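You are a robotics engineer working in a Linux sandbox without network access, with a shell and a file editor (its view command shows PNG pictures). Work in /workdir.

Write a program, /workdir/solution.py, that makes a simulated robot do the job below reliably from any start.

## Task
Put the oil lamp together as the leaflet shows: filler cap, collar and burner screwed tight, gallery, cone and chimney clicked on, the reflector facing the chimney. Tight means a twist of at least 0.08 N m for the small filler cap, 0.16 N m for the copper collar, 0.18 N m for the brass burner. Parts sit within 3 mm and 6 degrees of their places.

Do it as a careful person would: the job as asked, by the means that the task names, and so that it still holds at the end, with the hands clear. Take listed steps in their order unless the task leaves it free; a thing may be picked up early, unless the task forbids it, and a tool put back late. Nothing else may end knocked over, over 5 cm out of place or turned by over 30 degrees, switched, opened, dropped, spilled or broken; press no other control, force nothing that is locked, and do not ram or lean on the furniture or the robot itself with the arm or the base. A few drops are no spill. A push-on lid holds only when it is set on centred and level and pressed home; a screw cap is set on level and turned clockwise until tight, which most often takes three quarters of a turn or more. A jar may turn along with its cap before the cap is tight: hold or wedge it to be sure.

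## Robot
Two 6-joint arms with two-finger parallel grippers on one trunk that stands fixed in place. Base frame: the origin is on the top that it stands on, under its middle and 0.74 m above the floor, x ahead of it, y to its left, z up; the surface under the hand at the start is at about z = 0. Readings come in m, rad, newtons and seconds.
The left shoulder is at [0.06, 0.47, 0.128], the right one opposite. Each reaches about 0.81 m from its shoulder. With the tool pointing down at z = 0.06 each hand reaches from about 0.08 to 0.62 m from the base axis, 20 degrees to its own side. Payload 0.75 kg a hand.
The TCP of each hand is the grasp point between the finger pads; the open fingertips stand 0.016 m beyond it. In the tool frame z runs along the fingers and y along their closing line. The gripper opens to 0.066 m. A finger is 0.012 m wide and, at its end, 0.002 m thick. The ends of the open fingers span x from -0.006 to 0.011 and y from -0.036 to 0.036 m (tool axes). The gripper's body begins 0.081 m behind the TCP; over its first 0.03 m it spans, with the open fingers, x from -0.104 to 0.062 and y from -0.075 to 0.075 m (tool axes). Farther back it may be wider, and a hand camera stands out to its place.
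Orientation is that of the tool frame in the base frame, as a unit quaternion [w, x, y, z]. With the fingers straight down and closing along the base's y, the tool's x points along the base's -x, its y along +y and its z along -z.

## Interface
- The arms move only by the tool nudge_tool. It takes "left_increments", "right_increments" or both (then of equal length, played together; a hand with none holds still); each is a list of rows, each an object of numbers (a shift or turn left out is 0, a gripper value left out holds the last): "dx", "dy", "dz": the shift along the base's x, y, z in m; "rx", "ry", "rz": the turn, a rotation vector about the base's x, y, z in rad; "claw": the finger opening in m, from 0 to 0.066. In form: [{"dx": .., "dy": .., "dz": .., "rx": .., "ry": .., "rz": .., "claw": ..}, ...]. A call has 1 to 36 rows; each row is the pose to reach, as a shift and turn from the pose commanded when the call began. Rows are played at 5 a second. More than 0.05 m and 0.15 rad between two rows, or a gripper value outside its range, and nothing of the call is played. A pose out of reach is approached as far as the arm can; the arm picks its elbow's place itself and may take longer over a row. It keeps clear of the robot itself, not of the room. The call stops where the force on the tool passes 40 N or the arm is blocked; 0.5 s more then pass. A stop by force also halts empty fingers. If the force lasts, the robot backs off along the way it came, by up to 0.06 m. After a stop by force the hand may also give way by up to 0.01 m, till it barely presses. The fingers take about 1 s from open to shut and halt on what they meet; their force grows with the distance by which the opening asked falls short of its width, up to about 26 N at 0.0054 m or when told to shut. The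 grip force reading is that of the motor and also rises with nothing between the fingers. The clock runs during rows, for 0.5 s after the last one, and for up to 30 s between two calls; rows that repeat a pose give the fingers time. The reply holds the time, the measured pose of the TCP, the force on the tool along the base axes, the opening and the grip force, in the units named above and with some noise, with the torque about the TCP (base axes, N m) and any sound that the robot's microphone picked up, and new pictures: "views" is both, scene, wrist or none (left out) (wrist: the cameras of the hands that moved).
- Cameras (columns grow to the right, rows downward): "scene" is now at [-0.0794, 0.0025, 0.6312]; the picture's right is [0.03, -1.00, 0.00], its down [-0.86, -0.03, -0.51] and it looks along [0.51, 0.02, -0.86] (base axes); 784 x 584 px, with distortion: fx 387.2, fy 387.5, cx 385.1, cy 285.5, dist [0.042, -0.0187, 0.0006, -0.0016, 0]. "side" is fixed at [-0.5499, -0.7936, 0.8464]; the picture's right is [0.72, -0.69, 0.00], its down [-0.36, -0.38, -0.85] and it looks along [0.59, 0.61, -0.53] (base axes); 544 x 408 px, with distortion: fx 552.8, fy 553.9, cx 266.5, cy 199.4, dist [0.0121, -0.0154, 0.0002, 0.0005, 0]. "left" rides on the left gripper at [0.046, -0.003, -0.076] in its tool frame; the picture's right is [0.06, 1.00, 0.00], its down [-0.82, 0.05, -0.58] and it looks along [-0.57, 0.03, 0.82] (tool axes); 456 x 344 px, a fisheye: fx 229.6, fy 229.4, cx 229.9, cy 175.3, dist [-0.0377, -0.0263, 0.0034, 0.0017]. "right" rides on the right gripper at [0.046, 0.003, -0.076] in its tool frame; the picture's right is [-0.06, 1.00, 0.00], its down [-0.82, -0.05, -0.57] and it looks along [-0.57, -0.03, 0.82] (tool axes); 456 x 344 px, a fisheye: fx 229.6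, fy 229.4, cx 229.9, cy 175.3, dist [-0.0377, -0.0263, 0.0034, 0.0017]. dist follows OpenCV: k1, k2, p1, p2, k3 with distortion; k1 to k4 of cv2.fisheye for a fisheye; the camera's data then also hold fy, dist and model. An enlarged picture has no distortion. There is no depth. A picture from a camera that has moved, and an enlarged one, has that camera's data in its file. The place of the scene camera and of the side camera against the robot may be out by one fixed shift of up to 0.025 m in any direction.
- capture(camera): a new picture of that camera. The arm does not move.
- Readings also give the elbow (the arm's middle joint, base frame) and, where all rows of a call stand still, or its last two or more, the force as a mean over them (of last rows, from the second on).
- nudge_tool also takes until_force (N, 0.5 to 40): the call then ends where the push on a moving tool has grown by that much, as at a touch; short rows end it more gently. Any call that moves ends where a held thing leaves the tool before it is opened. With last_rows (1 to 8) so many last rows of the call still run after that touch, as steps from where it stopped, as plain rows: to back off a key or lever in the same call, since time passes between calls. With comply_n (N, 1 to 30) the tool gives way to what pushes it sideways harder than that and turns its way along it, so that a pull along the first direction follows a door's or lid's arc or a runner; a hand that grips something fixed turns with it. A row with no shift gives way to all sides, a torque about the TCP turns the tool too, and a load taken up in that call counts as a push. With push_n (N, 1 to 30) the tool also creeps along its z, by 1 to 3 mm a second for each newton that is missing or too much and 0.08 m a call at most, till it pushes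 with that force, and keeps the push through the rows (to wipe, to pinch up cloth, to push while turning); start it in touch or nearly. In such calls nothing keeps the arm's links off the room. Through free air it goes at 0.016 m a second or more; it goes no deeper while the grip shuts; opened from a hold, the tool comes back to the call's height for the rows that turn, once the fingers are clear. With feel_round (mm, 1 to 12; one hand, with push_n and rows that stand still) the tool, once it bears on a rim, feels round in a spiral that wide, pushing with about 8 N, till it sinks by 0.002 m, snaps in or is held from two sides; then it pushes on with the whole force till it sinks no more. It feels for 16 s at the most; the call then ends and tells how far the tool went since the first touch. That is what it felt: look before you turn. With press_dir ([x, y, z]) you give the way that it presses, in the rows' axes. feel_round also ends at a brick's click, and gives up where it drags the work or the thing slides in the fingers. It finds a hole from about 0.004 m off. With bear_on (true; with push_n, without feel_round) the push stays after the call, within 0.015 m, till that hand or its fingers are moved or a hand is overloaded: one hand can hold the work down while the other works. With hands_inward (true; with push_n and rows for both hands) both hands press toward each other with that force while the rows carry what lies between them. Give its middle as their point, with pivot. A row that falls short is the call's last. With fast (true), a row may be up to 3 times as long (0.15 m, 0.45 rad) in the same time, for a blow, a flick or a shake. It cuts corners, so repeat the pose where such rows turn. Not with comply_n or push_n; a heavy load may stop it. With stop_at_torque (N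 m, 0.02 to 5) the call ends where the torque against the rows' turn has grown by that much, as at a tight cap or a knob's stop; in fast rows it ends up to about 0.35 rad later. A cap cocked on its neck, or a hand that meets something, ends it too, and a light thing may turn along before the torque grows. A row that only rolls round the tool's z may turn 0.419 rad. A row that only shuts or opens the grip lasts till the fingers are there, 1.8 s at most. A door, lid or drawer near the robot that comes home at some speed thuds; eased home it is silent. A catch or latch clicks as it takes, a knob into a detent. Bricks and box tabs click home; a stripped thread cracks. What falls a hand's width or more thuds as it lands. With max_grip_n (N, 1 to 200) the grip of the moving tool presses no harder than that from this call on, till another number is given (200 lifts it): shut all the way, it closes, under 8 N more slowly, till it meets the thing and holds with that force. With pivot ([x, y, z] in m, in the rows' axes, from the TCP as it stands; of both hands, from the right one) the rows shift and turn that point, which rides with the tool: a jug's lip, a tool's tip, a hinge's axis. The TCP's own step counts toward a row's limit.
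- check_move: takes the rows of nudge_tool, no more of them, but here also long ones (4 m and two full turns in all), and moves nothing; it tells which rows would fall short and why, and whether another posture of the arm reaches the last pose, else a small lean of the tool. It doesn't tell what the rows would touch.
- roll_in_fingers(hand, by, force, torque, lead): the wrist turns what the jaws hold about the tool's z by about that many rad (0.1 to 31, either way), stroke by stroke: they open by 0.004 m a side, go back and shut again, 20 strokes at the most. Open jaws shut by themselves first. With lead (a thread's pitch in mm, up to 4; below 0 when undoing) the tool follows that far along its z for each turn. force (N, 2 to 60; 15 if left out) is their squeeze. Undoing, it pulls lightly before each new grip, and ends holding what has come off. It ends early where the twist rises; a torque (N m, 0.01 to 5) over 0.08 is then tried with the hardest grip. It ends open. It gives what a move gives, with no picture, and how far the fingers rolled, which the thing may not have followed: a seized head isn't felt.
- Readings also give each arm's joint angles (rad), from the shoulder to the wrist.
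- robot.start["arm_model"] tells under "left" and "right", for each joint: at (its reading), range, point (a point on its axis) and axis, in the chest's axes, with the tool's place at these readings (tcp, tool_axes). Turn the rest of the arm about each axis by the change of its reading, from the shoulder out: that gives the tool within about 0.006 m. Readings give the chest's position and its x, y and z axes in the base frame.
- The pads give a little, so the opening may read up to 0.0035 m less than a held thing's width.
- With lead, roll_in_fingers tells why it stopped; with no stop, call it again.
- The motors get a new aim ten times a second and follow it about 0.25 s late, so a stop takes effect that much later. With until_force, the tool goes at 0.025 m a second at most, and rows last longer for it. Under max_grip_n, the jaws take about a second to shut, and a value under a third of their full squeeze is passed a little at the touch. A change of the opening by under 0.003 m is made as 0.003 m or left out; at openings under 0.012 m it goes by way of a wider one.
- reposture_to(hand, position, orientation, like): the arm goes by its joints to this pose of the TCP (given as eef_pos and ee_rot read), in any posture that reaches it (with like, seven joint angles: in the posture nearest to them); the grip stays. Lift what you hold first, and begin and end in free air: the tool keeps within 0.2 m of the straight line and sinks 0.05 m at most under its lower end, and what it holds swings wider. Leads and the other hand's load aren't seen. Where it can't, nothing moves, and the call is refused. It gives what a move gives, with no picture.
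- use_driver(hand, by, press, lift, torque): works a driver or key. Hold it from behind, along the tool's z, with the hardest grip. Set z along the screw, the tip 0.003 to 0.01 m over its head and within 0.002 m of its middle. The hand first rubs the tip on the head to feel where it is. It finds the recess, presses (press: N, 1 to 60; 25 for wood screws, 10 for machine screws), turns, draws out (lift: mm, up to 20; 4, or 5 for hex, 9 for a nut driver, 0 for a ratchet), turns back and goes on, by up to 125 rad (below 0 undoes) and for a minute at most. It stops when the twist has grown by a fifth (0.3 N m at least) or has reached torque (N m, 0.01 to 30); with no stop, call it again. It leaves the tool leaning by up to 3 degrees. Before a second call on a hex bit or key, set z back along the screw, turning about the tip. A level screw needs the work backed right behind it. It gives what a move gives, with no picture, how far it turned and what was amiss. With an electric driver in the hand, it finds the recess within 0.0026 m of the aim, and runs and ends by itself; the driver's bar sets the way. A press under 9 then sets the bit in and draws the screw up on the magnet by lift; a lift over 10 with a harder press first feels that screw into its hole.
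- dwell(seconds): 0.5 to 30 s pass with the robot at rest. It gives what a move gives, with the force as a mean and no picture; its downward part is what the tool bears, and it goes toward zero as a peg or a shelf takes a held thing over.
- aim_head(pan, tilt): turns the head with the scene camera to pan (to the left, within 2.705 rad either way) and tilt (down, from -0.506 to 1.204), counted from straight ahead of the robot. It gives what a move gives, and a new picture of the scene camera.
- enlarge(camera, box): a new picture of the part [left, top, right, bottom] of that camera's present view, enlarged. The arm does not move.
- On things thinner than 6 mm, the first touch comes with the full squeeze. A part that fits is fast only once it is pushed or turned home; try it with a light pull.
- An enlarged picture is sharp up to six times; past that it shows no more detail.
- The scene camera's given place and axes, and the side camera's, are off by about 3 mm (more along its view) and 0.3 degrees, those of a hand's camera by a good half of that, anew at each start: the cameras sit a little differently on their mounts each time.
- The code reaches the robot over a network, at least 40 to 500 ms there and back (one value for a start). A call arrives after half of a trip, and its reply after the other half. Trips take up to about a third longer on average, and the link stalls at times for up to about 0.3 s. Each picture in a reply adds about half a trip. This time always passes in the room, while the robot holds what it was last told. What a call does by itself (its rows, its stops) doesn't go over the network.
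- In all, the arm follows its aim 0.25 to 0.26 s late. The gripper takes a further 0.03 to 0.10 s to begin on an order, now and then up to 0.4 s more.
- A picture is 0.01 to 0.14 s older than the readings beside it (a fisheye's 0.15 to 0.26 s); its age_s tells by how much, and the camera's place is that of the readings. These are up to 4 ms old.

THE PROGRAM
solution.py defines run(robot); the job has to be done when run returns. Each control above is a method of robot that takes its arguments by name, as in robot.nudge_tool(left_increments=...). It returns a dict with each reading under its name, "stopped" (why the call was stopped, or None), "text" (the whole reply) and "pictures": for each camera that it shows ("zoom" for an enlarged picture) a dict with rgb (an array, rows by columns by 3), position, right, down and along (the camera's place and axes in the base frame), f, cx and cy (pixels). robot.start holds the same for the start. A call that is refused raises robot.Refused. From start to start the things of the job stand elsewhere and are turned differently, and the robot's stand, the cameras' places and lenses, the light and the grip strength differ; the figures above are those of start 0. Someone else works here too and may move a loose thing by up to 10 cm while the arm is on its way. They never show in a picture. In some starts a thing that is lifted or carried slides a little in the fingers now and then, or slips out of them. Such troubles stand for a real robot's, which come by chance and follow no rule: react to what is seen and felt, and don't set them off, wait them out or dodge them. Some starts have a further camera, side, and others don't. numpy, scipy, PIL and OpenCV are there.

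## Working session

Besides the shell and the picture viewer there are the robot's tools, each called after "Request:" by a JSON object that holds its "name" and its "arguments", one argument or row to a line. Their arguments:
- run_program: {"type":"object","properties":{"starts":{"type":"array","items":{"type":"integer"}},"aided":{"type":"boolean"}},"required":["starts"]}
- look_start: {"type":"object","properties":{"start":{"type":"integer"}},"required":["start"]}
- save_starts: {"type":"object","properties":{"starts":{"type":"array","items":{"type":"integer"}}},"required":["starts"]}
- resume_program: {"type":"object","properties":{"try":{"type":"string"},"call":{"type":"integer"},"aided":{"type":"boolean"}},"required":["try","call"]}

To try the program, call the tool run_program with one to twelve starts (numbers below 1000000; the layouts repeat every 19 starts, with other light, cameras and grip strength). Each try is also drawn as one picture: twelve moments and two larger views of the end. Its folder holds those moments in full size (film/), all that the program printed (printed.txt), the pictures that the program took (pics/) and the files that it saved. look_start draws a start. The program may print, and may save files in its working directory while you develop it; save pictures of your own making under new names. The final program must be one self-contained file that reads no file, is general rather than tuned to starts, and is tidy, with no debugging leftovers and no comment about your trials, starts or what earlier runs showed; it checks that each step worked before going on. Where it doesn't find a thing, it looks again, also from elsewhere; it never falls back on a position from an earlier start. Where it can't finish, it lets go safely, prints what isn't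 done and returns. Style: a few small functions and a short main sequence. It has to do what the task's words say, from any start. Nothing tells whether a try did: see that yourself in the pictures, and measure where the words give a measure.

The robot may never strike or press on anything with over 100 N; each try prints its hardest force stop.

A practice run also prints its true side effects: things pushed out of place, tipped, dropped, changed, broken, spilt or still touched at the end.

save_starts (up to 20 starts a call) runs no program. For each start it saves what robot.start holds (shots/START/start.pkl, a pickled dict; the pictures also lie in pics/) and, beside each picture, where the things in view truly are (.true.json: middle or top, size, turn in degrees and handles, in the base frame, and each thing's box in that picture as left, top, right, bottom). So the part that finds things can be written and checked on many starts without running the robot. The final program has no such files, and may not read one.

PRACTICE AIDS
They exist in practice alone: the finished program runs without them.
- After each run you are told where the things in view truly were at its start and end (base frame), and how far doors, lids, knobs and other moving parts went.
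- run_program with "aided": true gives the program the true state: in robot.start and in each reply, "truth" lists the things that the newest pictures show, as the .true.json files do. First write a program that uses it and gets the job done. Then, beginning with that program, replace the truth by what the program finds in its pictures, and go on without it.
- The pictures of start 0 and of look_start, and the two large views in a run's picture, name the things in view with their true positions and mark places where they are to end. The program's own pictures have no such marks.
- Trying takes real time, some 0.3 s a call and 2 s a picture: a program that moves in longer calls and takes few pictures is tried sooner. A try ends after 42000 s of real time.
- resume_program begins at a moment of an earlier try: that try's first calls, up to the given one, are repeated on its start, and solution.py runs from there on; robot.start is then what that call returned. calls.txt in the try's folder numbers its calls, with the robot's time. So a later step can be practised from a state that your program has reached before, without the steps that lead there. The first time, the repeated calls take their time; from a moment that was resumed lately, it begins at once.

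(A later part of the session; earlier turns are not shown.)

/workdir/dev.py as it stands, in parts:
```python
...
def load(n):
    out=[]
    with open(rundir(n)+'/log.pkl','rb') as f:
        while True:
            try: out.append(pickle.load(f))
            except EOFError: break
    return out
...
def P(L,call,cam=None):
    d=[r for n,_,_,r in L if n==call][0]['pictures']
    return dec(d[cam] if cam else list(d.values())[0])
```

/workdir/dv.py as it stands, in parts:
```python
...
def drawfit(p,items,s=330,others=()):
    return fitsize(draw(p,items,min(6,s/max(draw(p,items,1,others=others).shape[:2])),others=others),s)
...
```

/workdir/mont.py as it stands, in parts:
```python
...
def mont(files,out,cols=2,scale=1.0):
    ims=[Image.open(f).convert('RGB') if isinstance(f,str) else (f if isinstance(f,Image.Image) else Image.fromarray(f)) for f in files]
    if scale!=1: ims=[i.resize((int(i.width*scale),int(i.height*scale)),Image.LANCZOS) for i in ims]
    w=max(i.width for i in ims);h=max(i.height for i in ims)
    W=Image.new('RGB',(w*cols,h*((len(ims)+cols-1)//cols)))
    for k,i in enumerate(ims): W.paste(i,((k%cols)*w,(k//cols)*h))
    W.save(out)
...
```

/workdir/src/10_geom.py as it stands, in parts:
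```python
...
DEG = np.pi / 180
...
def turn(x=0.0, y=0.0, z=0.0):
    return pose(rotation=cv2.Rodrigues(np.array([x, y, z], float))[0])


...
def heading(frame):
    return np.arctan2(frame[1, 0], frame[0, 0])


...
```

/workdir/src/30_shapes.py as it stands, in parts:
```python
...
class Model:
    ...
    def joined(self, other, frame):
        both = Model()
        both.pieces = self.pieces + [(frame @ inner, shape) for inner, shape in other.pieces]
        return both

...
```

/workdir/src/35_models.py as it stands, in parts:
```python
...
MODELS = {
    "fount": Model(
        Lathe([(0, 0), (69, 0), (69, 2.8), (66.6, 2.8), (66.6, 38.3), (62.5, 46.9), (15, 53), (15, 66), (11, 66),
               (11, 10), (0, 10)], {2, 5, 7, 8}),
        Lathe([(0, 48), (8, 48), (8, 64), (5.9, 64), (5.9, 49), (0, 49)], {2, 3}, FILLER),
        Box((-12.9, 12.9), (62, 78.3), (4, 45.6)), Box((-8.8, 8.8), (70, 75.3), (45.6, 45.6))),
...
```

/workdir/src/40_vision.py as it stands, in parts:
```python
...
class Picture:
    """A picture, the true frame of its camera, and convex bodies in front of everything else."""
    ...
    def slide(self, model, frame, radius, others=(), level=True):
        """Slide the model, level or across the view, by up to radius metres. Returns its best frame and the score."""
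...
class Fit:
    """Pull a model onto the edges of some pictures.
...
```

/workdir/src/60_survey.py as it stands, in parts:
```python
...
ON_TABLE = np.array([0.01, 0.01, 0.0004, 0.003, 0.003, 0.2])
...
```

```bash
cd /workdir; cat exp/note.py exp/log.py exp/e16.py exp/e18.py ed.py dv.py mont.py; cat runs/036_start0/notes.txt | tail -60
```

```text
_notes=open('notes.txt','w'); _robot=[None]; _kept=[0]
def note(*a): print(f'#{_robot[0].n}' if _robot[0] else '',*[round(float(x),4) if isinstance(x,(float,np.floating)) else x for x in a],file=_notes,flush=True)
def keep(tag,pictures,items,others):
    ims=[]
    for p in pictures:
        im=np.ascontiguousarray(p.data['rgb']).copy(); im[p.free==0]=im[p.free==0]*.75+np.array([50,0,0]); k=520/im.shape[0]
        im=cv2.resize(im,None,fx=k,fy=k,interpolation=cv2.INTER_CUBIC)
        for j,((m,f),col) in enumerate(zip(items,[(0,255,0),(0,255,255),(255,255,0)])):
            for x,y in (p.project(apply(f,p.lines(m,f,list(others)+items[:j]+items[j+1:])[0]))+.5)*k-.5: cv2.circle(im,(int(round(x*8)),int(round(y*8))),6,col,-1,cv2.LINE_AA,3)
        ims.append(im[:520])
    cv2.imwrite(f'k{_robot[0].n:03d}_{tag}.jpg',np.hstack(ims)[...,::-1])


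import pickle, base64, time
np.set_printoptions(precision=2,suppress=True,linewidth=200)
CKPT=None
class Log:
    def __init__(s,robot):
        s.r=robot; s.start=robot.start; s.Refused=robot.Refused; s.n=0; s.T={}; _robot[0]=s
        s.f=open('log.pkl','wb'); s.save('start',{},robot.start)
    def save(s,name,kw,rep):
        d=dict(rep); s.last=rep
        if 'truth' in rep:
            s.T.update({t['name'].split()[-1]:t for t in rep['truth'] if not(t['name']=='leaflet' and abs(t['centre'][1])>.5)})
        d['pictures']={c:{k:(v if k!='rgb' else cv2.imencode('.png',v)[1]) for k,v in p.items()} for c,p in rep.get('pictures',{}).items()}
        pickle.dump((s.n,name,kw,d),s.f); s.f.flush()
        if name=='nudge_tool':
            ex={k:v for k,v in rep.items() if not k.startswith(('left_','right_','chest','head')) and k not in('text','truth','pictures','time_s') and v is not None and 'joints allow' not in k}
            if ex: note('!!',str({k:v for k,v in ex.items() if not k.startswith('stopped in')})[:120])
    def __getattr__(s,name):
        fn=getattr(s.r,name)
        def call(**kw):
            s.n+=1
            rep=fn(**kw); s.save(name,kw,rep); return rep
        return call
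def show(A,t=''):
    r=A.reply; n=A.name
    note(t,'p',A.tool[:3,3]*1000,'F',A.force,'M',A.moment,'op',A.opening,'q6 %.3f'%A.read[5])
def tr(robot,*names):
    if not robot.T: return
    robot.capture(camera='scene')
    for n in names: t=robot.T[n]; note('   T',n,t['centre'],t['yaw'],t['tilt'],{k:v for k,v in t.items() if k not in('name','centre','yaw','tilt','size','foot_top_z')} or '')
def small(d): return dict(d,rgb=d['rgb'].shape)
def big(d): return dict(d,rgb=np.zeros(d['rgb'],np.uint8))
def ckpt(room,eyes,tag,**more):
    st=dict(n=_robot[0].n,more=more,room={k:v for k,v in vars(room).items() if k not in('robot','arms','lamp')},eyes=dict(head=small(eyes.head),head_frame=eyes.head_frame),
      arms=[{k:(small(v) if k=='lens' else v) for k,v in vars(a).items() if k not in('robot','reply')} for a in room.arms])
    pickle.dump(st,open(f'ck_{tag}.pkl','wb')); note('CKPT',tag)
def restore(robot):
    st=pickle.loads(base64.b64decode(CKPT)); robot.n=st['n']
    room=Room.__new__(Room); vars(room).update(st['room']); room.robot=robot; room.arms=[]
    for d in st['arms']:
        a=Arm.__new__(Arm); vars(a).update(d); a.robot=robot; a.lens=big(d['lens']); a.reply={}; a.clicked=getattr(a,'clicked',False); room.arms.append(a)
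    room.lamp=MODELS['fount']
    for n,f in room.mounted.items(): f[2,3]=PARTS[n].seat*MM; room.lamp=room.lamp.joined(MODELS[n],f)
    eyes=Eyes.__new__(Eyes); eyes.room=room; eyes.robot=robot; eyes.head=big(st['eyes']['head']); eyes.head_frame=st['eyes']['head_frame']
    return room,eyes,st['more']
def run(robot):
    robot=Log(robot); room=Room(robot); eyes=Eyes(room)
    calibrate(room,eyes); note('MISSING',eyes.search(list(LOOKS))); ckpt(room,eyes,'survey')
    place_fount(room,eyes); note(room.places['fount'][:3,3]); eyes.search(['fount']); tr(robot,'fount'); ckpt(room,eyes,'placed')
    for name in ('cap','collar'):
        eyes.search([name])
        A=bring(room,eyes,name)
        pass_gate(room,eyes,A,PARTS[name].gates[0]); let_go(room,A); room.park(room.other(A)); tr(robot,name,'fount'); ckpt(room,eyes,name+'_in')
        screw_tight(room,eyes,A,name); confirm(room,eyes,name); ckpt(room,eyes,name)
def run(robot):
    robot=Log(robot); room,eyes,more=restore(robot)
    for name in ('gallery','cone','chimney'):
        eyes.search([name,'fount'])
        A=bring(room,eyes,name); A.clicked=False; insert(room,eyes,A); let_go(room,A); room.park(room.other(A)); tr(robot,name,'fount'); ckpt(room,eyes,name+'_in')
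        push_home(room,eyes,A,name); confirm(room,eyes,name); tr(robot,name,'fount'); ckpt(room,eyes,name)
def sub(path, old, new, count=1):
    s=open(path).read()
    assert old in s, (path, old[:80])
    open(path,'w').write(s.replace(old,new,count))
def between(path, start, end, new):
    s=open(path).read(); a=s.index(start); b=s.index(end,a) if end else len(s)
    open(path,'w').write(s[:a]+new+s[b:])
"""dev helpers on top of the final sources"""
from dev import *
import glob as _g
for _f in sorted(_g.glob('/workdir/src/*.py')): exec(compile(open(_f).read(),_f,'exec'))
from exp.base import truth
np.set_printoptions(precision=2,suppress=True,linewidth=200)
def draw(p,items,k=1.,crop=True,others=()):
    im=cv2.resize(p.data['rgb'],None,fx=k,fy=k,interpolation=cv2.INTER_CUBIC); Q=[]
    im=np.ascontiguousarray(im)
    for (m,f),col in zip(items,[(0,255,0),(255,0,255),(0,255,255),(255,255,0)]*4):
        q=(p.project(apply(f,p.lines(m,f,others)[0]))+.5)*k-.5; Q.append(q)
        for x,y in q: cv2.circle(im,(int(round(x*8)),int(round(y*8))),5,col,-1,cv2.LINE_AA,3)
    q=np.concatenate(Q)
    if crop and len(q):
        lo=np.maximum(q.min(0).astype(int)-15,0); hi=q.max(0).astype(int)+15; im=im[lo[1]:hi[1],lo[0]:hi[0]]
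    return im
def fitsize(im,s=330):
    k=s/max(im.shape[:2]); return cv2.resize(im,None,fx=k,fy=k,interpolation=cv2.INTER_AREA if k<1 else cv2.INTER_CUBIC)
def drawfit(p,items,s=330,others=()):
    return fitsize(draw(p,items,min(6,s/max(draw(p,items,1,others=others).shape[:2])),others=others),s)
def dims(make,D,free,obs,reaches,dsig=2.):
    """obs: list of [picture, frame, doubt, others]; refines D (mm) and frames"""
    D=dict(D); D0=dict(D); nf=len(free); G=lambda d:make(type('G',(),d)); g0=[o[1].copy() for o in obs]
    for reach in reaches:
        m=G(D); ms=[G(dict(D,**{n:D[n]+.01})) for n in free]; H=np.zeros((nf+6*len(obs),)*2); g=np.zeros(len(H)); st=[]
        for k,(p,f,doubt,others) in enumerate(obs):
            eye=apply(inv(f),p.eye); allp=m.edges(eye)[0]; pts,tan=p.lines(m,f,others)
            idx=[np.argmin(((allp-q)**2).sum(1)) for q in pts]
            F=Fit.__new__(Fit); F.frame=f; sl,off,con=F.measure(p,pts,tan,reach)
            J=np.zeros((len(pts),len(H))); s=slice(nf+6*k,nf+6*k+6); J[:,s]=sl
            for a,m2 in enumerate(ms):
                e=m2.edges(eye)[0]
                if len(e)==len(allp): J[:,a]=(((e[idx]-pts)@f[:3,:3].T)*sl[:,:3]).sum(1)/.01
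            sg=max(.5,reach/4); w=np.clip((con-.03)/.1,0,1)/(sg**2+off**2)
            H+=J.T@(J*w[:,None]); g+=J.T@(w*off); st.append(np.mean((abs(off)<1.2)&(con>.04)))
            pr=1/np.array(doubt)**2; H[s,s]+=np.diag(pr); g[s]-=pr*change(f,g0[k])
        for a,n in enumerate(free): H[a,a]+=1/dsig**2; g[a]-=(D[n]-D0[n])/dsig**2
        x=np.linalg.solve(H,g)
        for a,n in enumerate(free): D[n]+=x[a]
        for k,o in enumerate(obs): o[1]=changed(o[1],x[nf+6*k:][:6])
    sd=np.sqrt(np.diag(np.linalg.inv(H)))
    print(', '.join(f'{n}={D[n]:.2f}' +(f'({sd[a]:.1f})' if sd[a]>.15 else '') for a,n in enumerate(free))); print('match',np.round(st,2))
    return D,G(D)
OFF={'left':np.array([-1.05,0.04,-0.12,1.05,1.87,-0.65])*DEG,'right':np.array([-1.25,0.32,0.02,1.45,1.54,-5.58])*DEG}
def handpic(L,k,hand):
    r=[r for n,_,_,r in L if n<=k and hand+'_eef_pos' in r][-1]; q=np.array(r[hand+'_joint angles'])[[0,1,3,4,5,6]]; s=1 if hand=='left' else -1
    d=P(L,k); return Picture(d,forward(s,q+OFF[hand])@inv(forward(s,q))@camera_frame(d))
SH=dict(zip((0,2,4,7,14,16),pickle.load(open('/workdir/sh.pkl','rb'))))
def scenepic(s,k):
    L=load(f'/workdir/runs/006_start{s}'); d=P(L,k); T=truth(L[0][3]); T.update(truth(L[3][3]))
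    return Picture(d,pose(-SH[s])@camera_frame(d)),T
def tframe(t): return standing(t['centre'][0],t['centre'][1],t['yaw']*DEG)
def note(*a): print('  .',*[round(float(x),3) if isinstance(x,(float,np.floating)) else x for x in a])
class Replay:
    """stands in for the robot: overview from a log, zooms by upscaling"""
    def __init__(s,L,k):
        s.start=dict(L[0][3]); s.start['pictures']={c:dec(p) for c,p in L[0][3]['pictures'].items()}
        s.last=[r for n,_,_,r in L if n<=k and 'left_eef_pos' in r][-1]; s.pic=P(L,k,'scene')
        s.T={t['name'].split()[-1]:t for r in (L[0][3],L[k][3]) for t in r.get('truth',[]) if not(t['name']=='leaflet' and abs(t['centre'][1])>.5)}
    def capture(s,camera): return {'pictures':{'scene':s.pic}}
    def enlarge(s,camera,box):
        d=dict(s.pic); k=784/(box[2]-box[0]); z=dict(d,f=d['f']*k,cx=(d['cx']-box[0]+.5)*k-.5,cy=(d['cy']-box[1]+.5)*k-.5,fy=d['fy']*k)
        z['rgb']=cv2.resize(d['rgb'][box[1]:box[3],box[0]:box[2]],None,fx=k,fy=k,interpolation=cv2.INTER_CUBIC)
        return {'pictures':{'zoom':z}}
def replay(run,k=3):
    r=Replay(load(run),k); room=Room(r)
    for a in room.arms: a.take(r.last)
    return r,room,Eyes(room)
CEN={'fount':(0,.0047,0),'leaflet':(0,.093,0),'chimney':(0,0,.075),'reflector':(0,-.0045,.09)}
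def cmp(T,room):
    for n,f in room.places.items():
        if n in T and n not in('wick','reflector'):
            t=T[n]; print(n,np.round((apply(f,CEN.get(n,(0,0,0)))[:2]-t['centre'][:2])*1000).astype(int),round(wrap(heading(f)-t['yaw']*DEG)/DEG) if n in('fount','leaflet','holder') else '',end='; ')
    print()
class Tape:
    """plays a log back, whatever is asked"""
    class Refused(Exception): pass
    def __init__(s,run,k=0):
        s.L=load(run); s.n=k; s.start=s.get(0); s.T={}
    def get(s,k):
        r=dict(s.L[k][3]); r['pictures']={c:dec(p) for c,p in r['pictures'].items()}
        if hasattr(s,'T'): s.T.update({t['name'].split()[-1]:t for t in r.get('truth',[]) if not(t['name']=='leaflet' and abs(t['centre'][1])>.5)})
        return r
    def __getattr__(s,name):
        if name=='T': raise AttributeError
        def call(**kw):
            s.n+=1
            if s.n>=len(s.L) or s.L[s.n][1]!=name: raise EOFError(f'tape differs at {s.n}: {name}')
            return s.get(s.n)
        return call
TR=pickle.load(open('/workdir/truth0.pkl','rb'))
def layout(s,chim=0.):
    global _R
    if '_R' not in globals(): _R=Replay(load('runs/021_start11'),3)
    room=Room(_R)
    for a in room.arms: a.take(_R.last)
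    for n,t in TR[s].items():
        if n in('wick','reflector'): continue
        room.places[n]=tframe(t)@inv(pose(CEN.get(n,(0,0,0)))) if n!='chimney' else standing(*t['centre'][:2],chim)@CHIMNEY_LYING
    room.places.update({p:room.places['holder']@IN_HOLDER[p] for p in IN_HOLDER})
    return room
def keep(*a): pass
import sys
from PIL import Image
def mont(files,out,cols=2,scale=1.0):
    ims=[Image.open(f).convert('RGB') if isinstance(f,str) else (f if isinstance(f,Image.Image) else Image.fromarray(f)) for f in files]
    if scale!=1: ims=[i.resize((int(i.width*scale),int(i.height*scale)),Image.LANCZOS) for i in ims]
    w=max(i.width for i in ims);h=max(i.height for i in ims)
    W=Image.new('RGB',(w*cols,h*((len(ims)+cols-1)//cols)))
    for k,i in enumerate(ims): W.paste(i,((k%cols)*w,(k//cols)*h))
    W.save(out)
if __name__=='__main__':
    mont(sys.argv[4:],sys.argv[1],int(sys.argv[2]),float(sys.argv[3]))
#605 grip cone 0.029
#609   lamp left 0.6267 [ 1.49 -0.32  0.93  0.41 -0.51 -0.68]
#610   lamp right 0.6677 [ 0.85  0.61 -1.46 -0.55  0.37 -0.46]
#610   part 0.944 moved [-1.08 -0.4  -0.63  0.57  0.15 -0.  ] on lamp [ -0.65  -2.34 146.62] 0.4477
#611    settle [ 0.01  0.25 -0.16]
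#612   lamp left 0.601 [-0.32 -0.32 -0.28 -0.15 -0.05  0.67]
#613   lamp right 0.62 [ 0.55  0.6  -0.64 -0.49  0.54 -1.21]
#613   part 0.8692 moved [-0.01 -0.   -0.69  0.55  0.24  0.01] on lamp [ -0.37   0.28 123.74] 1.0826
#614    lower 111.5 [  0.71  -0.55 101.52] [ 2.  -5.6  1.8]
#615    settle [-1.16  0.66 -2.59]
#616    settle [ 1.4  -0.36  0.67]
#617    settle [-0.78 -0.82  0.08]
#618    settle [ 0.2  -0.32  2.21]
#619   lamp left 0.6152 [ 0.12  0.22  0.44 -0.   -0.03  1.09]
#620   lamp right 0.6708 [-0.03  0.17 -0.73 -0.53  0.75  1.53]
#620   part 0.8968 moved [ 0.11 -0.28  0.18 -0.58 -0.11 -0.  ] on lamp [  0.2    0.17 103.03] 0.644
#621    lower 93.5 [  0.93   1.19 101.22] [ 0.2 -1.6 13.2]
#622   lamp left 0.6302 [-0.27 -0.16  0.01 -0.04  0.12  0.17]
#623   lamp right 0.6624 [ 0.27  0.33 -0.79 -0.51  0.66  0.86]
#623   part 0.9231 moved [-0.24  1.08 -0.03  4.88  0.85  0.03] on lamp [  0.96  -0.01 101.17] 4.2424
#624    settle [ 0.04 -0.45  1.18]
#625   lamp left 0.674 [ 0.06  0.67 -0.6   0.3   0.11  1.8 ]
#626   lamp right 0.6475 [ 0.23 -0.31 -0.08 -0.81  0.5   0.77]
#626   part 0.9173 moved [ 0.02 -0.11 -0.53  0.48  0.24  0.01] on lamp [  0.28  -0.27 104.39] 0.302
#627    lower 93.5 [ 0.57  0.02 95.76] [ 0.9 -1.5  7.8]
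#628   lamp left 0.6787 [-0.28  0.41 -0.29  0.1  -0.    1.06]
#629   lamp right 0.7021 [ 0.31 -0.83  0.35 -0.9   0.53  1.74]
#629   part 0.806 moved [-0.02 -0.01 -0.27  0.33  0.19  0.02] on lamp [ 0.36  0.3  95.79] 0.4716
#635    T cone [0.211, -0.022, 0.112] 46.0 0 
#635    T fount [0.215, -0.02, 0.033] -75.0 0 
#635 CKPT cone_in
#637 locate cone 0.9918 [ 0.17  0.04  2.62  0.1  -0.41  0.01]
#638    settle [ 0.94 -0.28  1.28]
#639    settle [-1.14 -0.32 -0.22]
#640    settle [-0.38  0.41  0.91]
#641 locate cone 0.9826 [ 0.23  0.19  2.2   0.14 -0.36 -0.01]
#642    settle [ 0.78 -0.81 -0.15]
#643    settle [0.19 0.99 0.03]
#644    settle [ 0.11 -0.78 -0.04]
#645    settle [-0.92 -0.21 -1.81]
#646 touch p [218.42 -24.99 146.6 ] F [ 1.3 -3.8  0.9] M [0.07 0.02 0.05] op 0.0158 q6 0.063
#647 10 p [218.52 -25.18 142.19] F [ 1.39 -4.05  8.72] M [0.14 0.05 0.  ] op 0.0158 q6 0.066
#648 15 p [219.77 -26.49 141.87] F [ 0.33 -0.17 10.7 ] M [0.15 0.   0.01] op 0.0161 q6 0.066
#649 !! {'heard': 'snap'}
#649 20 p [218.84 -25.07 141.  ] F [-0.63  1.11 20.19] M [ 0.24 -0.03  0.05] op 0.0161 q6 0.068
#655 fount 0.6681 0.6681 0.6681 True [ 0.22 -0.02  0.  ]
#656 confirm cone 0.9919 [-0.56 -0.01  1.03 -0.05  0.06  0.08]
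#657    T cone [0.211, -0.021, 0.111] 45.0 0 
#657    T fount [0.215, -0.02, 0.033] -75.0 0 
#657 CKPT cone
#659 fount 0.7429 0.7429 0.7429 True [ 0.22 -0.02  0.  ]
#660 chimney 0.6027 0.6027 0.1993 True [ 0.3  -0.35  0.05]
#662 locate chimney 0.6513 [ 0.56  1.12 -0.63 -0.6   0.1  -0.33]
#663    settle [-0.06  0.49  1.19]
#664 locate chimney 0.5908 [-0.19  0.44  1.52 -0.4   0.07 -0.01]
#665    settle [-1.44 -0.53  0.38]
#666    settle [-0.2   1.42  0.6 ]
#668 at grasp [-1.25 -2.53 -4.26]
#669 grip chimney 0.0394
#673   lamp right 0.4218 [ 2.31 -1.03 -1.58 -0.4  -0.86  1.36]
```

```bash
cd /workdir; ls runs/036_start0 | head -60; ls runs/036_start0/film; ls runs/036_start0/pics | tail; cat dev.py
```

```text
calls.txt
ck_cone.pkl
ck_cone_in.pkl
ck_gallery.pkl
ck_gallery_in.pkl
film
film.png
k540_locate.jpg
k545_locate.jpg
k553_watch.jpg
k559_watch.jpg
k564_watch.jpg
k568_watch.jpg
k576_locate.jpg
k578_locate.jpg
k594_confirm.jpg
k600_locate.jpg
k602_locate.jpg
k610_watch.jpg
k613_watch.jpg
k620_watch.jpg
k623_watch.jpg
k626_watch.jpg
k629_watch.jpg
k637_locate.jpg
k641_locate.jpg
k656_confirm.jpg
k662_locate.jpg
k664_locate.jpg
log.pkl
notes.txt
pics
printed.txt
solution.py
00_1024s.png
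01_1046s.png
02_1103s.png
03_1127s.png
04_1166s.png
05_1172s.png
06_1234s.png
07_1251s.png
08_1292s.png
09_1298s.png
10_1298s.png
11_1336s.png
723_zoom.json
723_zoom.png
724_zoom.json
724_zoom.png
726_zoom.json
726_zoom.png
728_zoom.json
728_zoom.png
737_zoom.json
737_zoom.png
import pickle, json, glob, os, numpy as np, cv2
from PIL import Image
from mont import mont
np.set_printoptions(precision=4,suppress=True,linewidth=200)
def rundir(n):
    return sorted(glob.glob(f'/workdir/runs/{n:03d}_*'))[0] if isinstance(n,int) else n
def load(n):
    out=[]
    with open(rundir(n)+'/log.pkl','rb') as f:
        while True:
            try: out.append(pickle.load(f))
            except EOFError: break
    return out
def pic(n,call,cam=None):
    fs=sorted(glob.glob(rundir(n)+f'/pics/{call:03d}_{cam or "*"}.png'))
    f=fs[0]; d=json.load(open(f[:-4]+'.json'))
    for k in ('position','right','down','along','dist'):
        if k in d: d[k]=np.array(d[k])
    d['rgb']=np.array(Image.open(f).convert('RGB')); return d

def dec(p):
    p=dict(p); p['rgb']=cv2.imdecode(p['rgb'],cv2.IMREAD_COLOR); return p
def P(L,call,cam=None):
    d=[r for n,_,_,r in L if n==call][0]['pictures']
    return dec(d[cam] if cam else list(d.values())[0])
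```

View /workdir/start0/pics/000_scene.png

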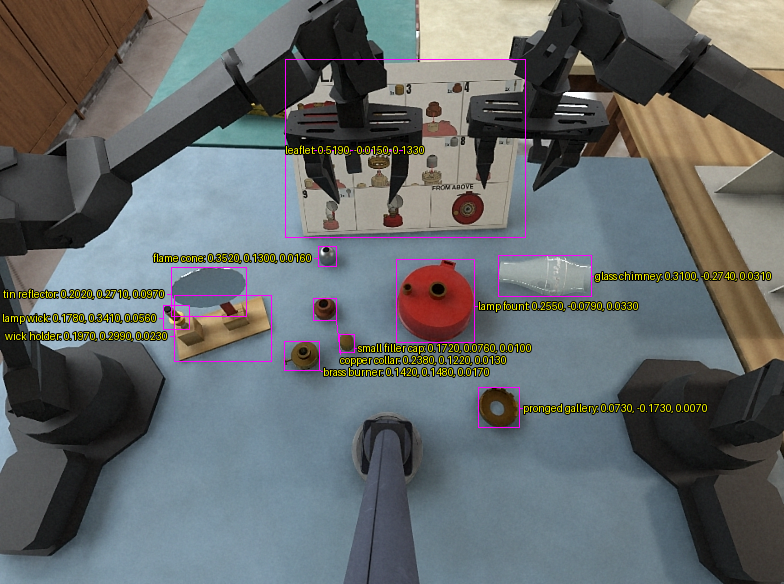

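```bash
cd /workdir; python mont.py /tmp/m.png 2 1 runs/036_start0/pics/737_zoom.png runs/036_start0/k664_locate.jpg runs/036_start0/k629_watch.jpg runs/036_start0/film/11_1336s.png
```

```text
(no output)
```

View /tmp/m.png

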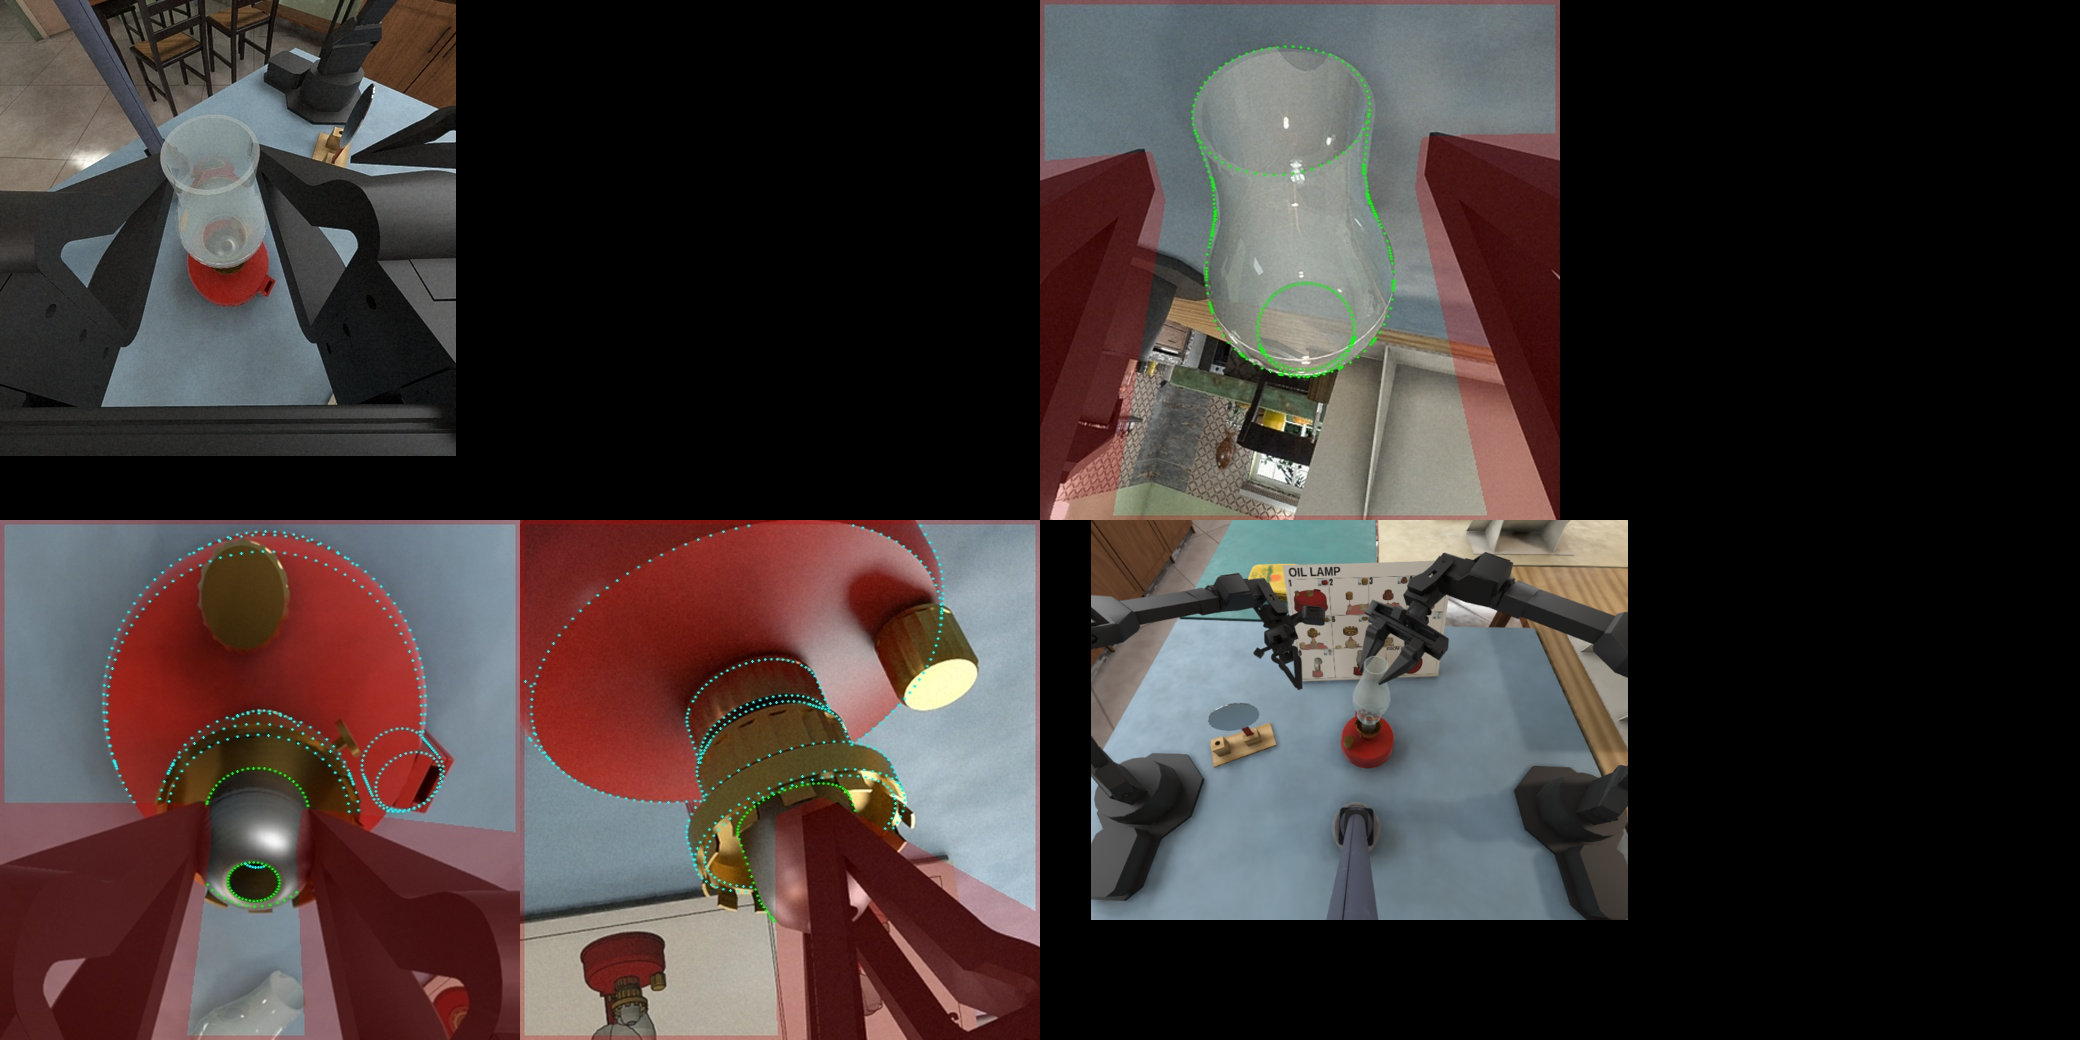

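```bash
cd /workdir; cat > t10.py <<'E'
from dv import *
for f in ['runs/030_start0/ck_collar.pkl','runs/032_start0/ck_wick.pkl','runs/033_start0/ck_burner.pkl','runs/036_start0/ck_gallery_in.pkl','runs/036_start0/ck_gallery.pkl','runs/036_start0/ck_cone_in.pkl','runs/036_start0/ck_cone.pkl']:
    st=pickle.load(open(f,'rb')); print(f, heading(st['room']['places']['fount'])/DEG, {k:(v[:3,3]*1000,round(heading(v)/DEG)) for k,v in st['room']['mounted'].items()})
E
python t10.py; grep -n "fount" runs/036_start0/notes.txt | head -20; grep -n " fount" runs/033_start0/notes.txt | tail
```

```text
runs/030_start0/ck_collar.pkl -73.03573313740247 {'cap': (array([-50.4, -14.1,  52. ]), 78), 'collar': (array([ 0.,  0., 54.]), 46)}
runs/032_start0/ck_wick.pkl -73.03885396343969 {'cap': (array([-50.4, -14.1,  52. ]), 78), 'collar': (array([ 0.,  0., 55.]), 46), 'wick': (array([ 0.,  0., 14.]), 20)}
runs/033_start0/ck_burner.pkl -74.32187656914414 {'cap': (array([-50.4, -14.1,  52. ]), 78), 'collar': (array([ 0.,  0., 55.]), 46), 'wick': (array([ 0.,  0., 14.]), 20), 'burner': (array([ 0.,  0., 69.]), 151)}
runs/036_start0/ck_gallery_in.pkl -74.5653309925516 {'cap': (array([-50.4, -14.1,  52. ]), 78), 'collar': (array([ 0.,  0., 55.]), 46), 'wick': (array([ 0.,  0., 14.]), 20), 'burner': (array([ 0. ,  0. , 69.5]), 151)}
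runs/036_start0/ck_gallery.pkl -74.55283585880889 {'cap': (array([-50.4, -14.1,  52. ]), 78), 'collar': (array([ 0.,  0., 55.]), 46), 'wick': (array([ 0.,  0., 14.]), 20), 'burner': (array([ 0. ,  0. , 69.5]), 151), 'gallery': (array([ 0. ,  0. , 92.5]), 60)}
runs/036_start0/ck_cone_in.pkl -169.1320592153517 {'cap': (array([-50.4, -14.1,  52. ]), 78), 'collar': (array([ 0.,  0., 55.]), 46), 'wick': (array([ 0.,  0., 14.]), 20), 'burner': (array([ 0. ,  0. , 69.5]), 151), 'gallery': (array([ 0. ,  0. , 92.5]), 60)}
runs/036_start0/ck_cone.pkl -74.32880553550221 {'cap': (array([-50.4, -14.1,  52. ]), 78), 'collar': (array([ 0.,  0., 55.]), 46), 'wick': (array([ 0.,  0., 14.]), 20), 'burner': (array([ 0. ,  0. , 69.5]), 151), 'gallery': (array([ 0. ,  0. , 92.5]), 60), 'cone': (array([ 0.,  0., 95.]), 82)}
1:#537 fount 0.8196 0.8196 0.8196 True [ 0.22 -0.02  0.  ]
34:#574    T fount [0.215, -0.02, 0.033] -75.0 0 
49:#593 fount 0.6904 0.6904 0.6904 True [ 0.22 -0.02  0.  ]
52:#595    T fount [0.215, -0.02, 0.033] -75.0 0 
54:#597 fount 0.6885 0.6885 0.6885 True [ 0.22 -0.02  0.  ]
90:#635    T fount [0.215, -0.02, 0.033] -75.0 0 
106:#655 fount 0.6681 0.6681 0.6681 True [ 0.22 -0.02  0.  ]
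109:#657    T fount [0.215, -0.02, 0.033] -75.0 0 
111:#659 fount 0.7429 0.7429 0.7429 True [ 0.22 -0.02  0.  ]
32:#453    T fount [0.219, -0.022, 0.033] -73.0 0 
43:#469    T fount [0.218, -0.021, 0.033] -74.0 0 
52:#485    T fount [0.218, -0.021, 0.033] -74.0 0 
63:#501    T fount [0.216, -0.02, 0.033] -75.0 0 
73:#516    T fount [0.216, -0.019, 0.033] -75.0 0 
84:#530    T fount [0.216, -0.02, 0.033] -75.0 0 
85:#534 fount 0.6857 0.6857 0.6857 True [ 0.22 -0.02  0.  ]
120:#568    T fount [0.216, -0.02, 0.033] -75.0 0 
```

```bash
cd /workdir; cat > t11.py <<'E'
from dv import *
import time
L=load('runs/036_start0')
def lampof(ck):
    st=pickle.load(open(ck,'rb')); m=MODELS['fount']
    for n,f in st['room']['mounted'].items(): m=m.joined(MODELS[n],f)
    return st,m
ims=[]
for ck,k in (('runs/036_start0/ck_gallery.pkl',597),('runs/036_start0/ck_cone.pkl',659)):
    st,m=lampof(ck); p=Picture(P(L,k),st['eyes']['head_frame']); f=st['room']['places']['fount']
    t=time.time(); sc=[(d,p.slide(m,f@turn(z=d*DEG),.018)[1]) for d in range(0,360,12)]; print(time.time()-t,[(d,round(s,3)) for d,s in sc])
    t=time.time(); print([(d,round(Fit(m,[p],f@turn(z=d*DEG),ON_TABLE).match,2)) for d in range(0,360,30)],time.time()-t)
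    ims.append(drawfit(p,[(m,Fit(m,[p],f,ON_TABLE).frame)],600))
mont(ims,'/tmp/m.png',2)
E
python t11.py
```

```text
1.8778889179229736 [(0, 0.741), (12, 0.63), (24, 0.621), (36, 0.608), (48, 0.604), (60, 0.61), (72, 0.614), (84, 0.617), (96, 0.616), (108, 0.617), (120, 0.629), (132, 0.634), (144, 0.608), (156, 0.593), (168, 0.589), (180, 0.581), (192, 0.603), (204, 0.627), (216, 0.648), (228, 0.66), (240, 0.657), (252, 0.677), (264, 0.691), (276, 0.654), (288, 0.65), (300, 0.641), (312, 0.641), (324, 0.656), (336, 0.674), (348, 0.667)]
[(0, np.float64(0.75)), (30, np.float64(0.63)), (60, np.float64(0.63)), (90, np.float64(0.66)), (120, np.float64(0.65)), (150, np.float64(0.6)), (180, np.float64(0.6)), (210, np.float64(0.64)), (240, np.float64(0.68)), (270, np.float64(0.67)), (300, np.float64(0.64)), (330, np.float64(0.65))] 4.343999624252319
1.9519407749176025 [(0, 0.776), (12, 0.66), (24, 0.648), (36, 0.638), (48, 0.632), (60, 0.637), (72, 0.642), (84, 0.644), (96, 0.644), (108, 0.647), (120, 0.657), (132, 0.663), (144, 0.631), (156, 0.618), (168, 0.611), (180, 0.605), (192, 0.631), (204, 0.653), (216, 0.681), (228, 0.693), (240, 0.691), (252, 0.719), (264, 0.728), (276, 0.685), (288, 0.683), (300, 0.674), (312, 0.676), (324, 0.687), (336, 0.709), (348, 0.701)]
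[(0, np.float64(0.8)), (30, np.float64(0.67)), (60, np.float64(0.67)), (90, np.float64(0.68)), (120, np.float64(0.67)), (150, np.float64(0.66)), (180, np.float64(0.63)), (210, np.float64(0.69)), (240, np.float64(0.71)), (270, np.float64(0.72)), (300, np.float64(0.67)), (330, np.float64(0.7))] 4.776529788970947
```

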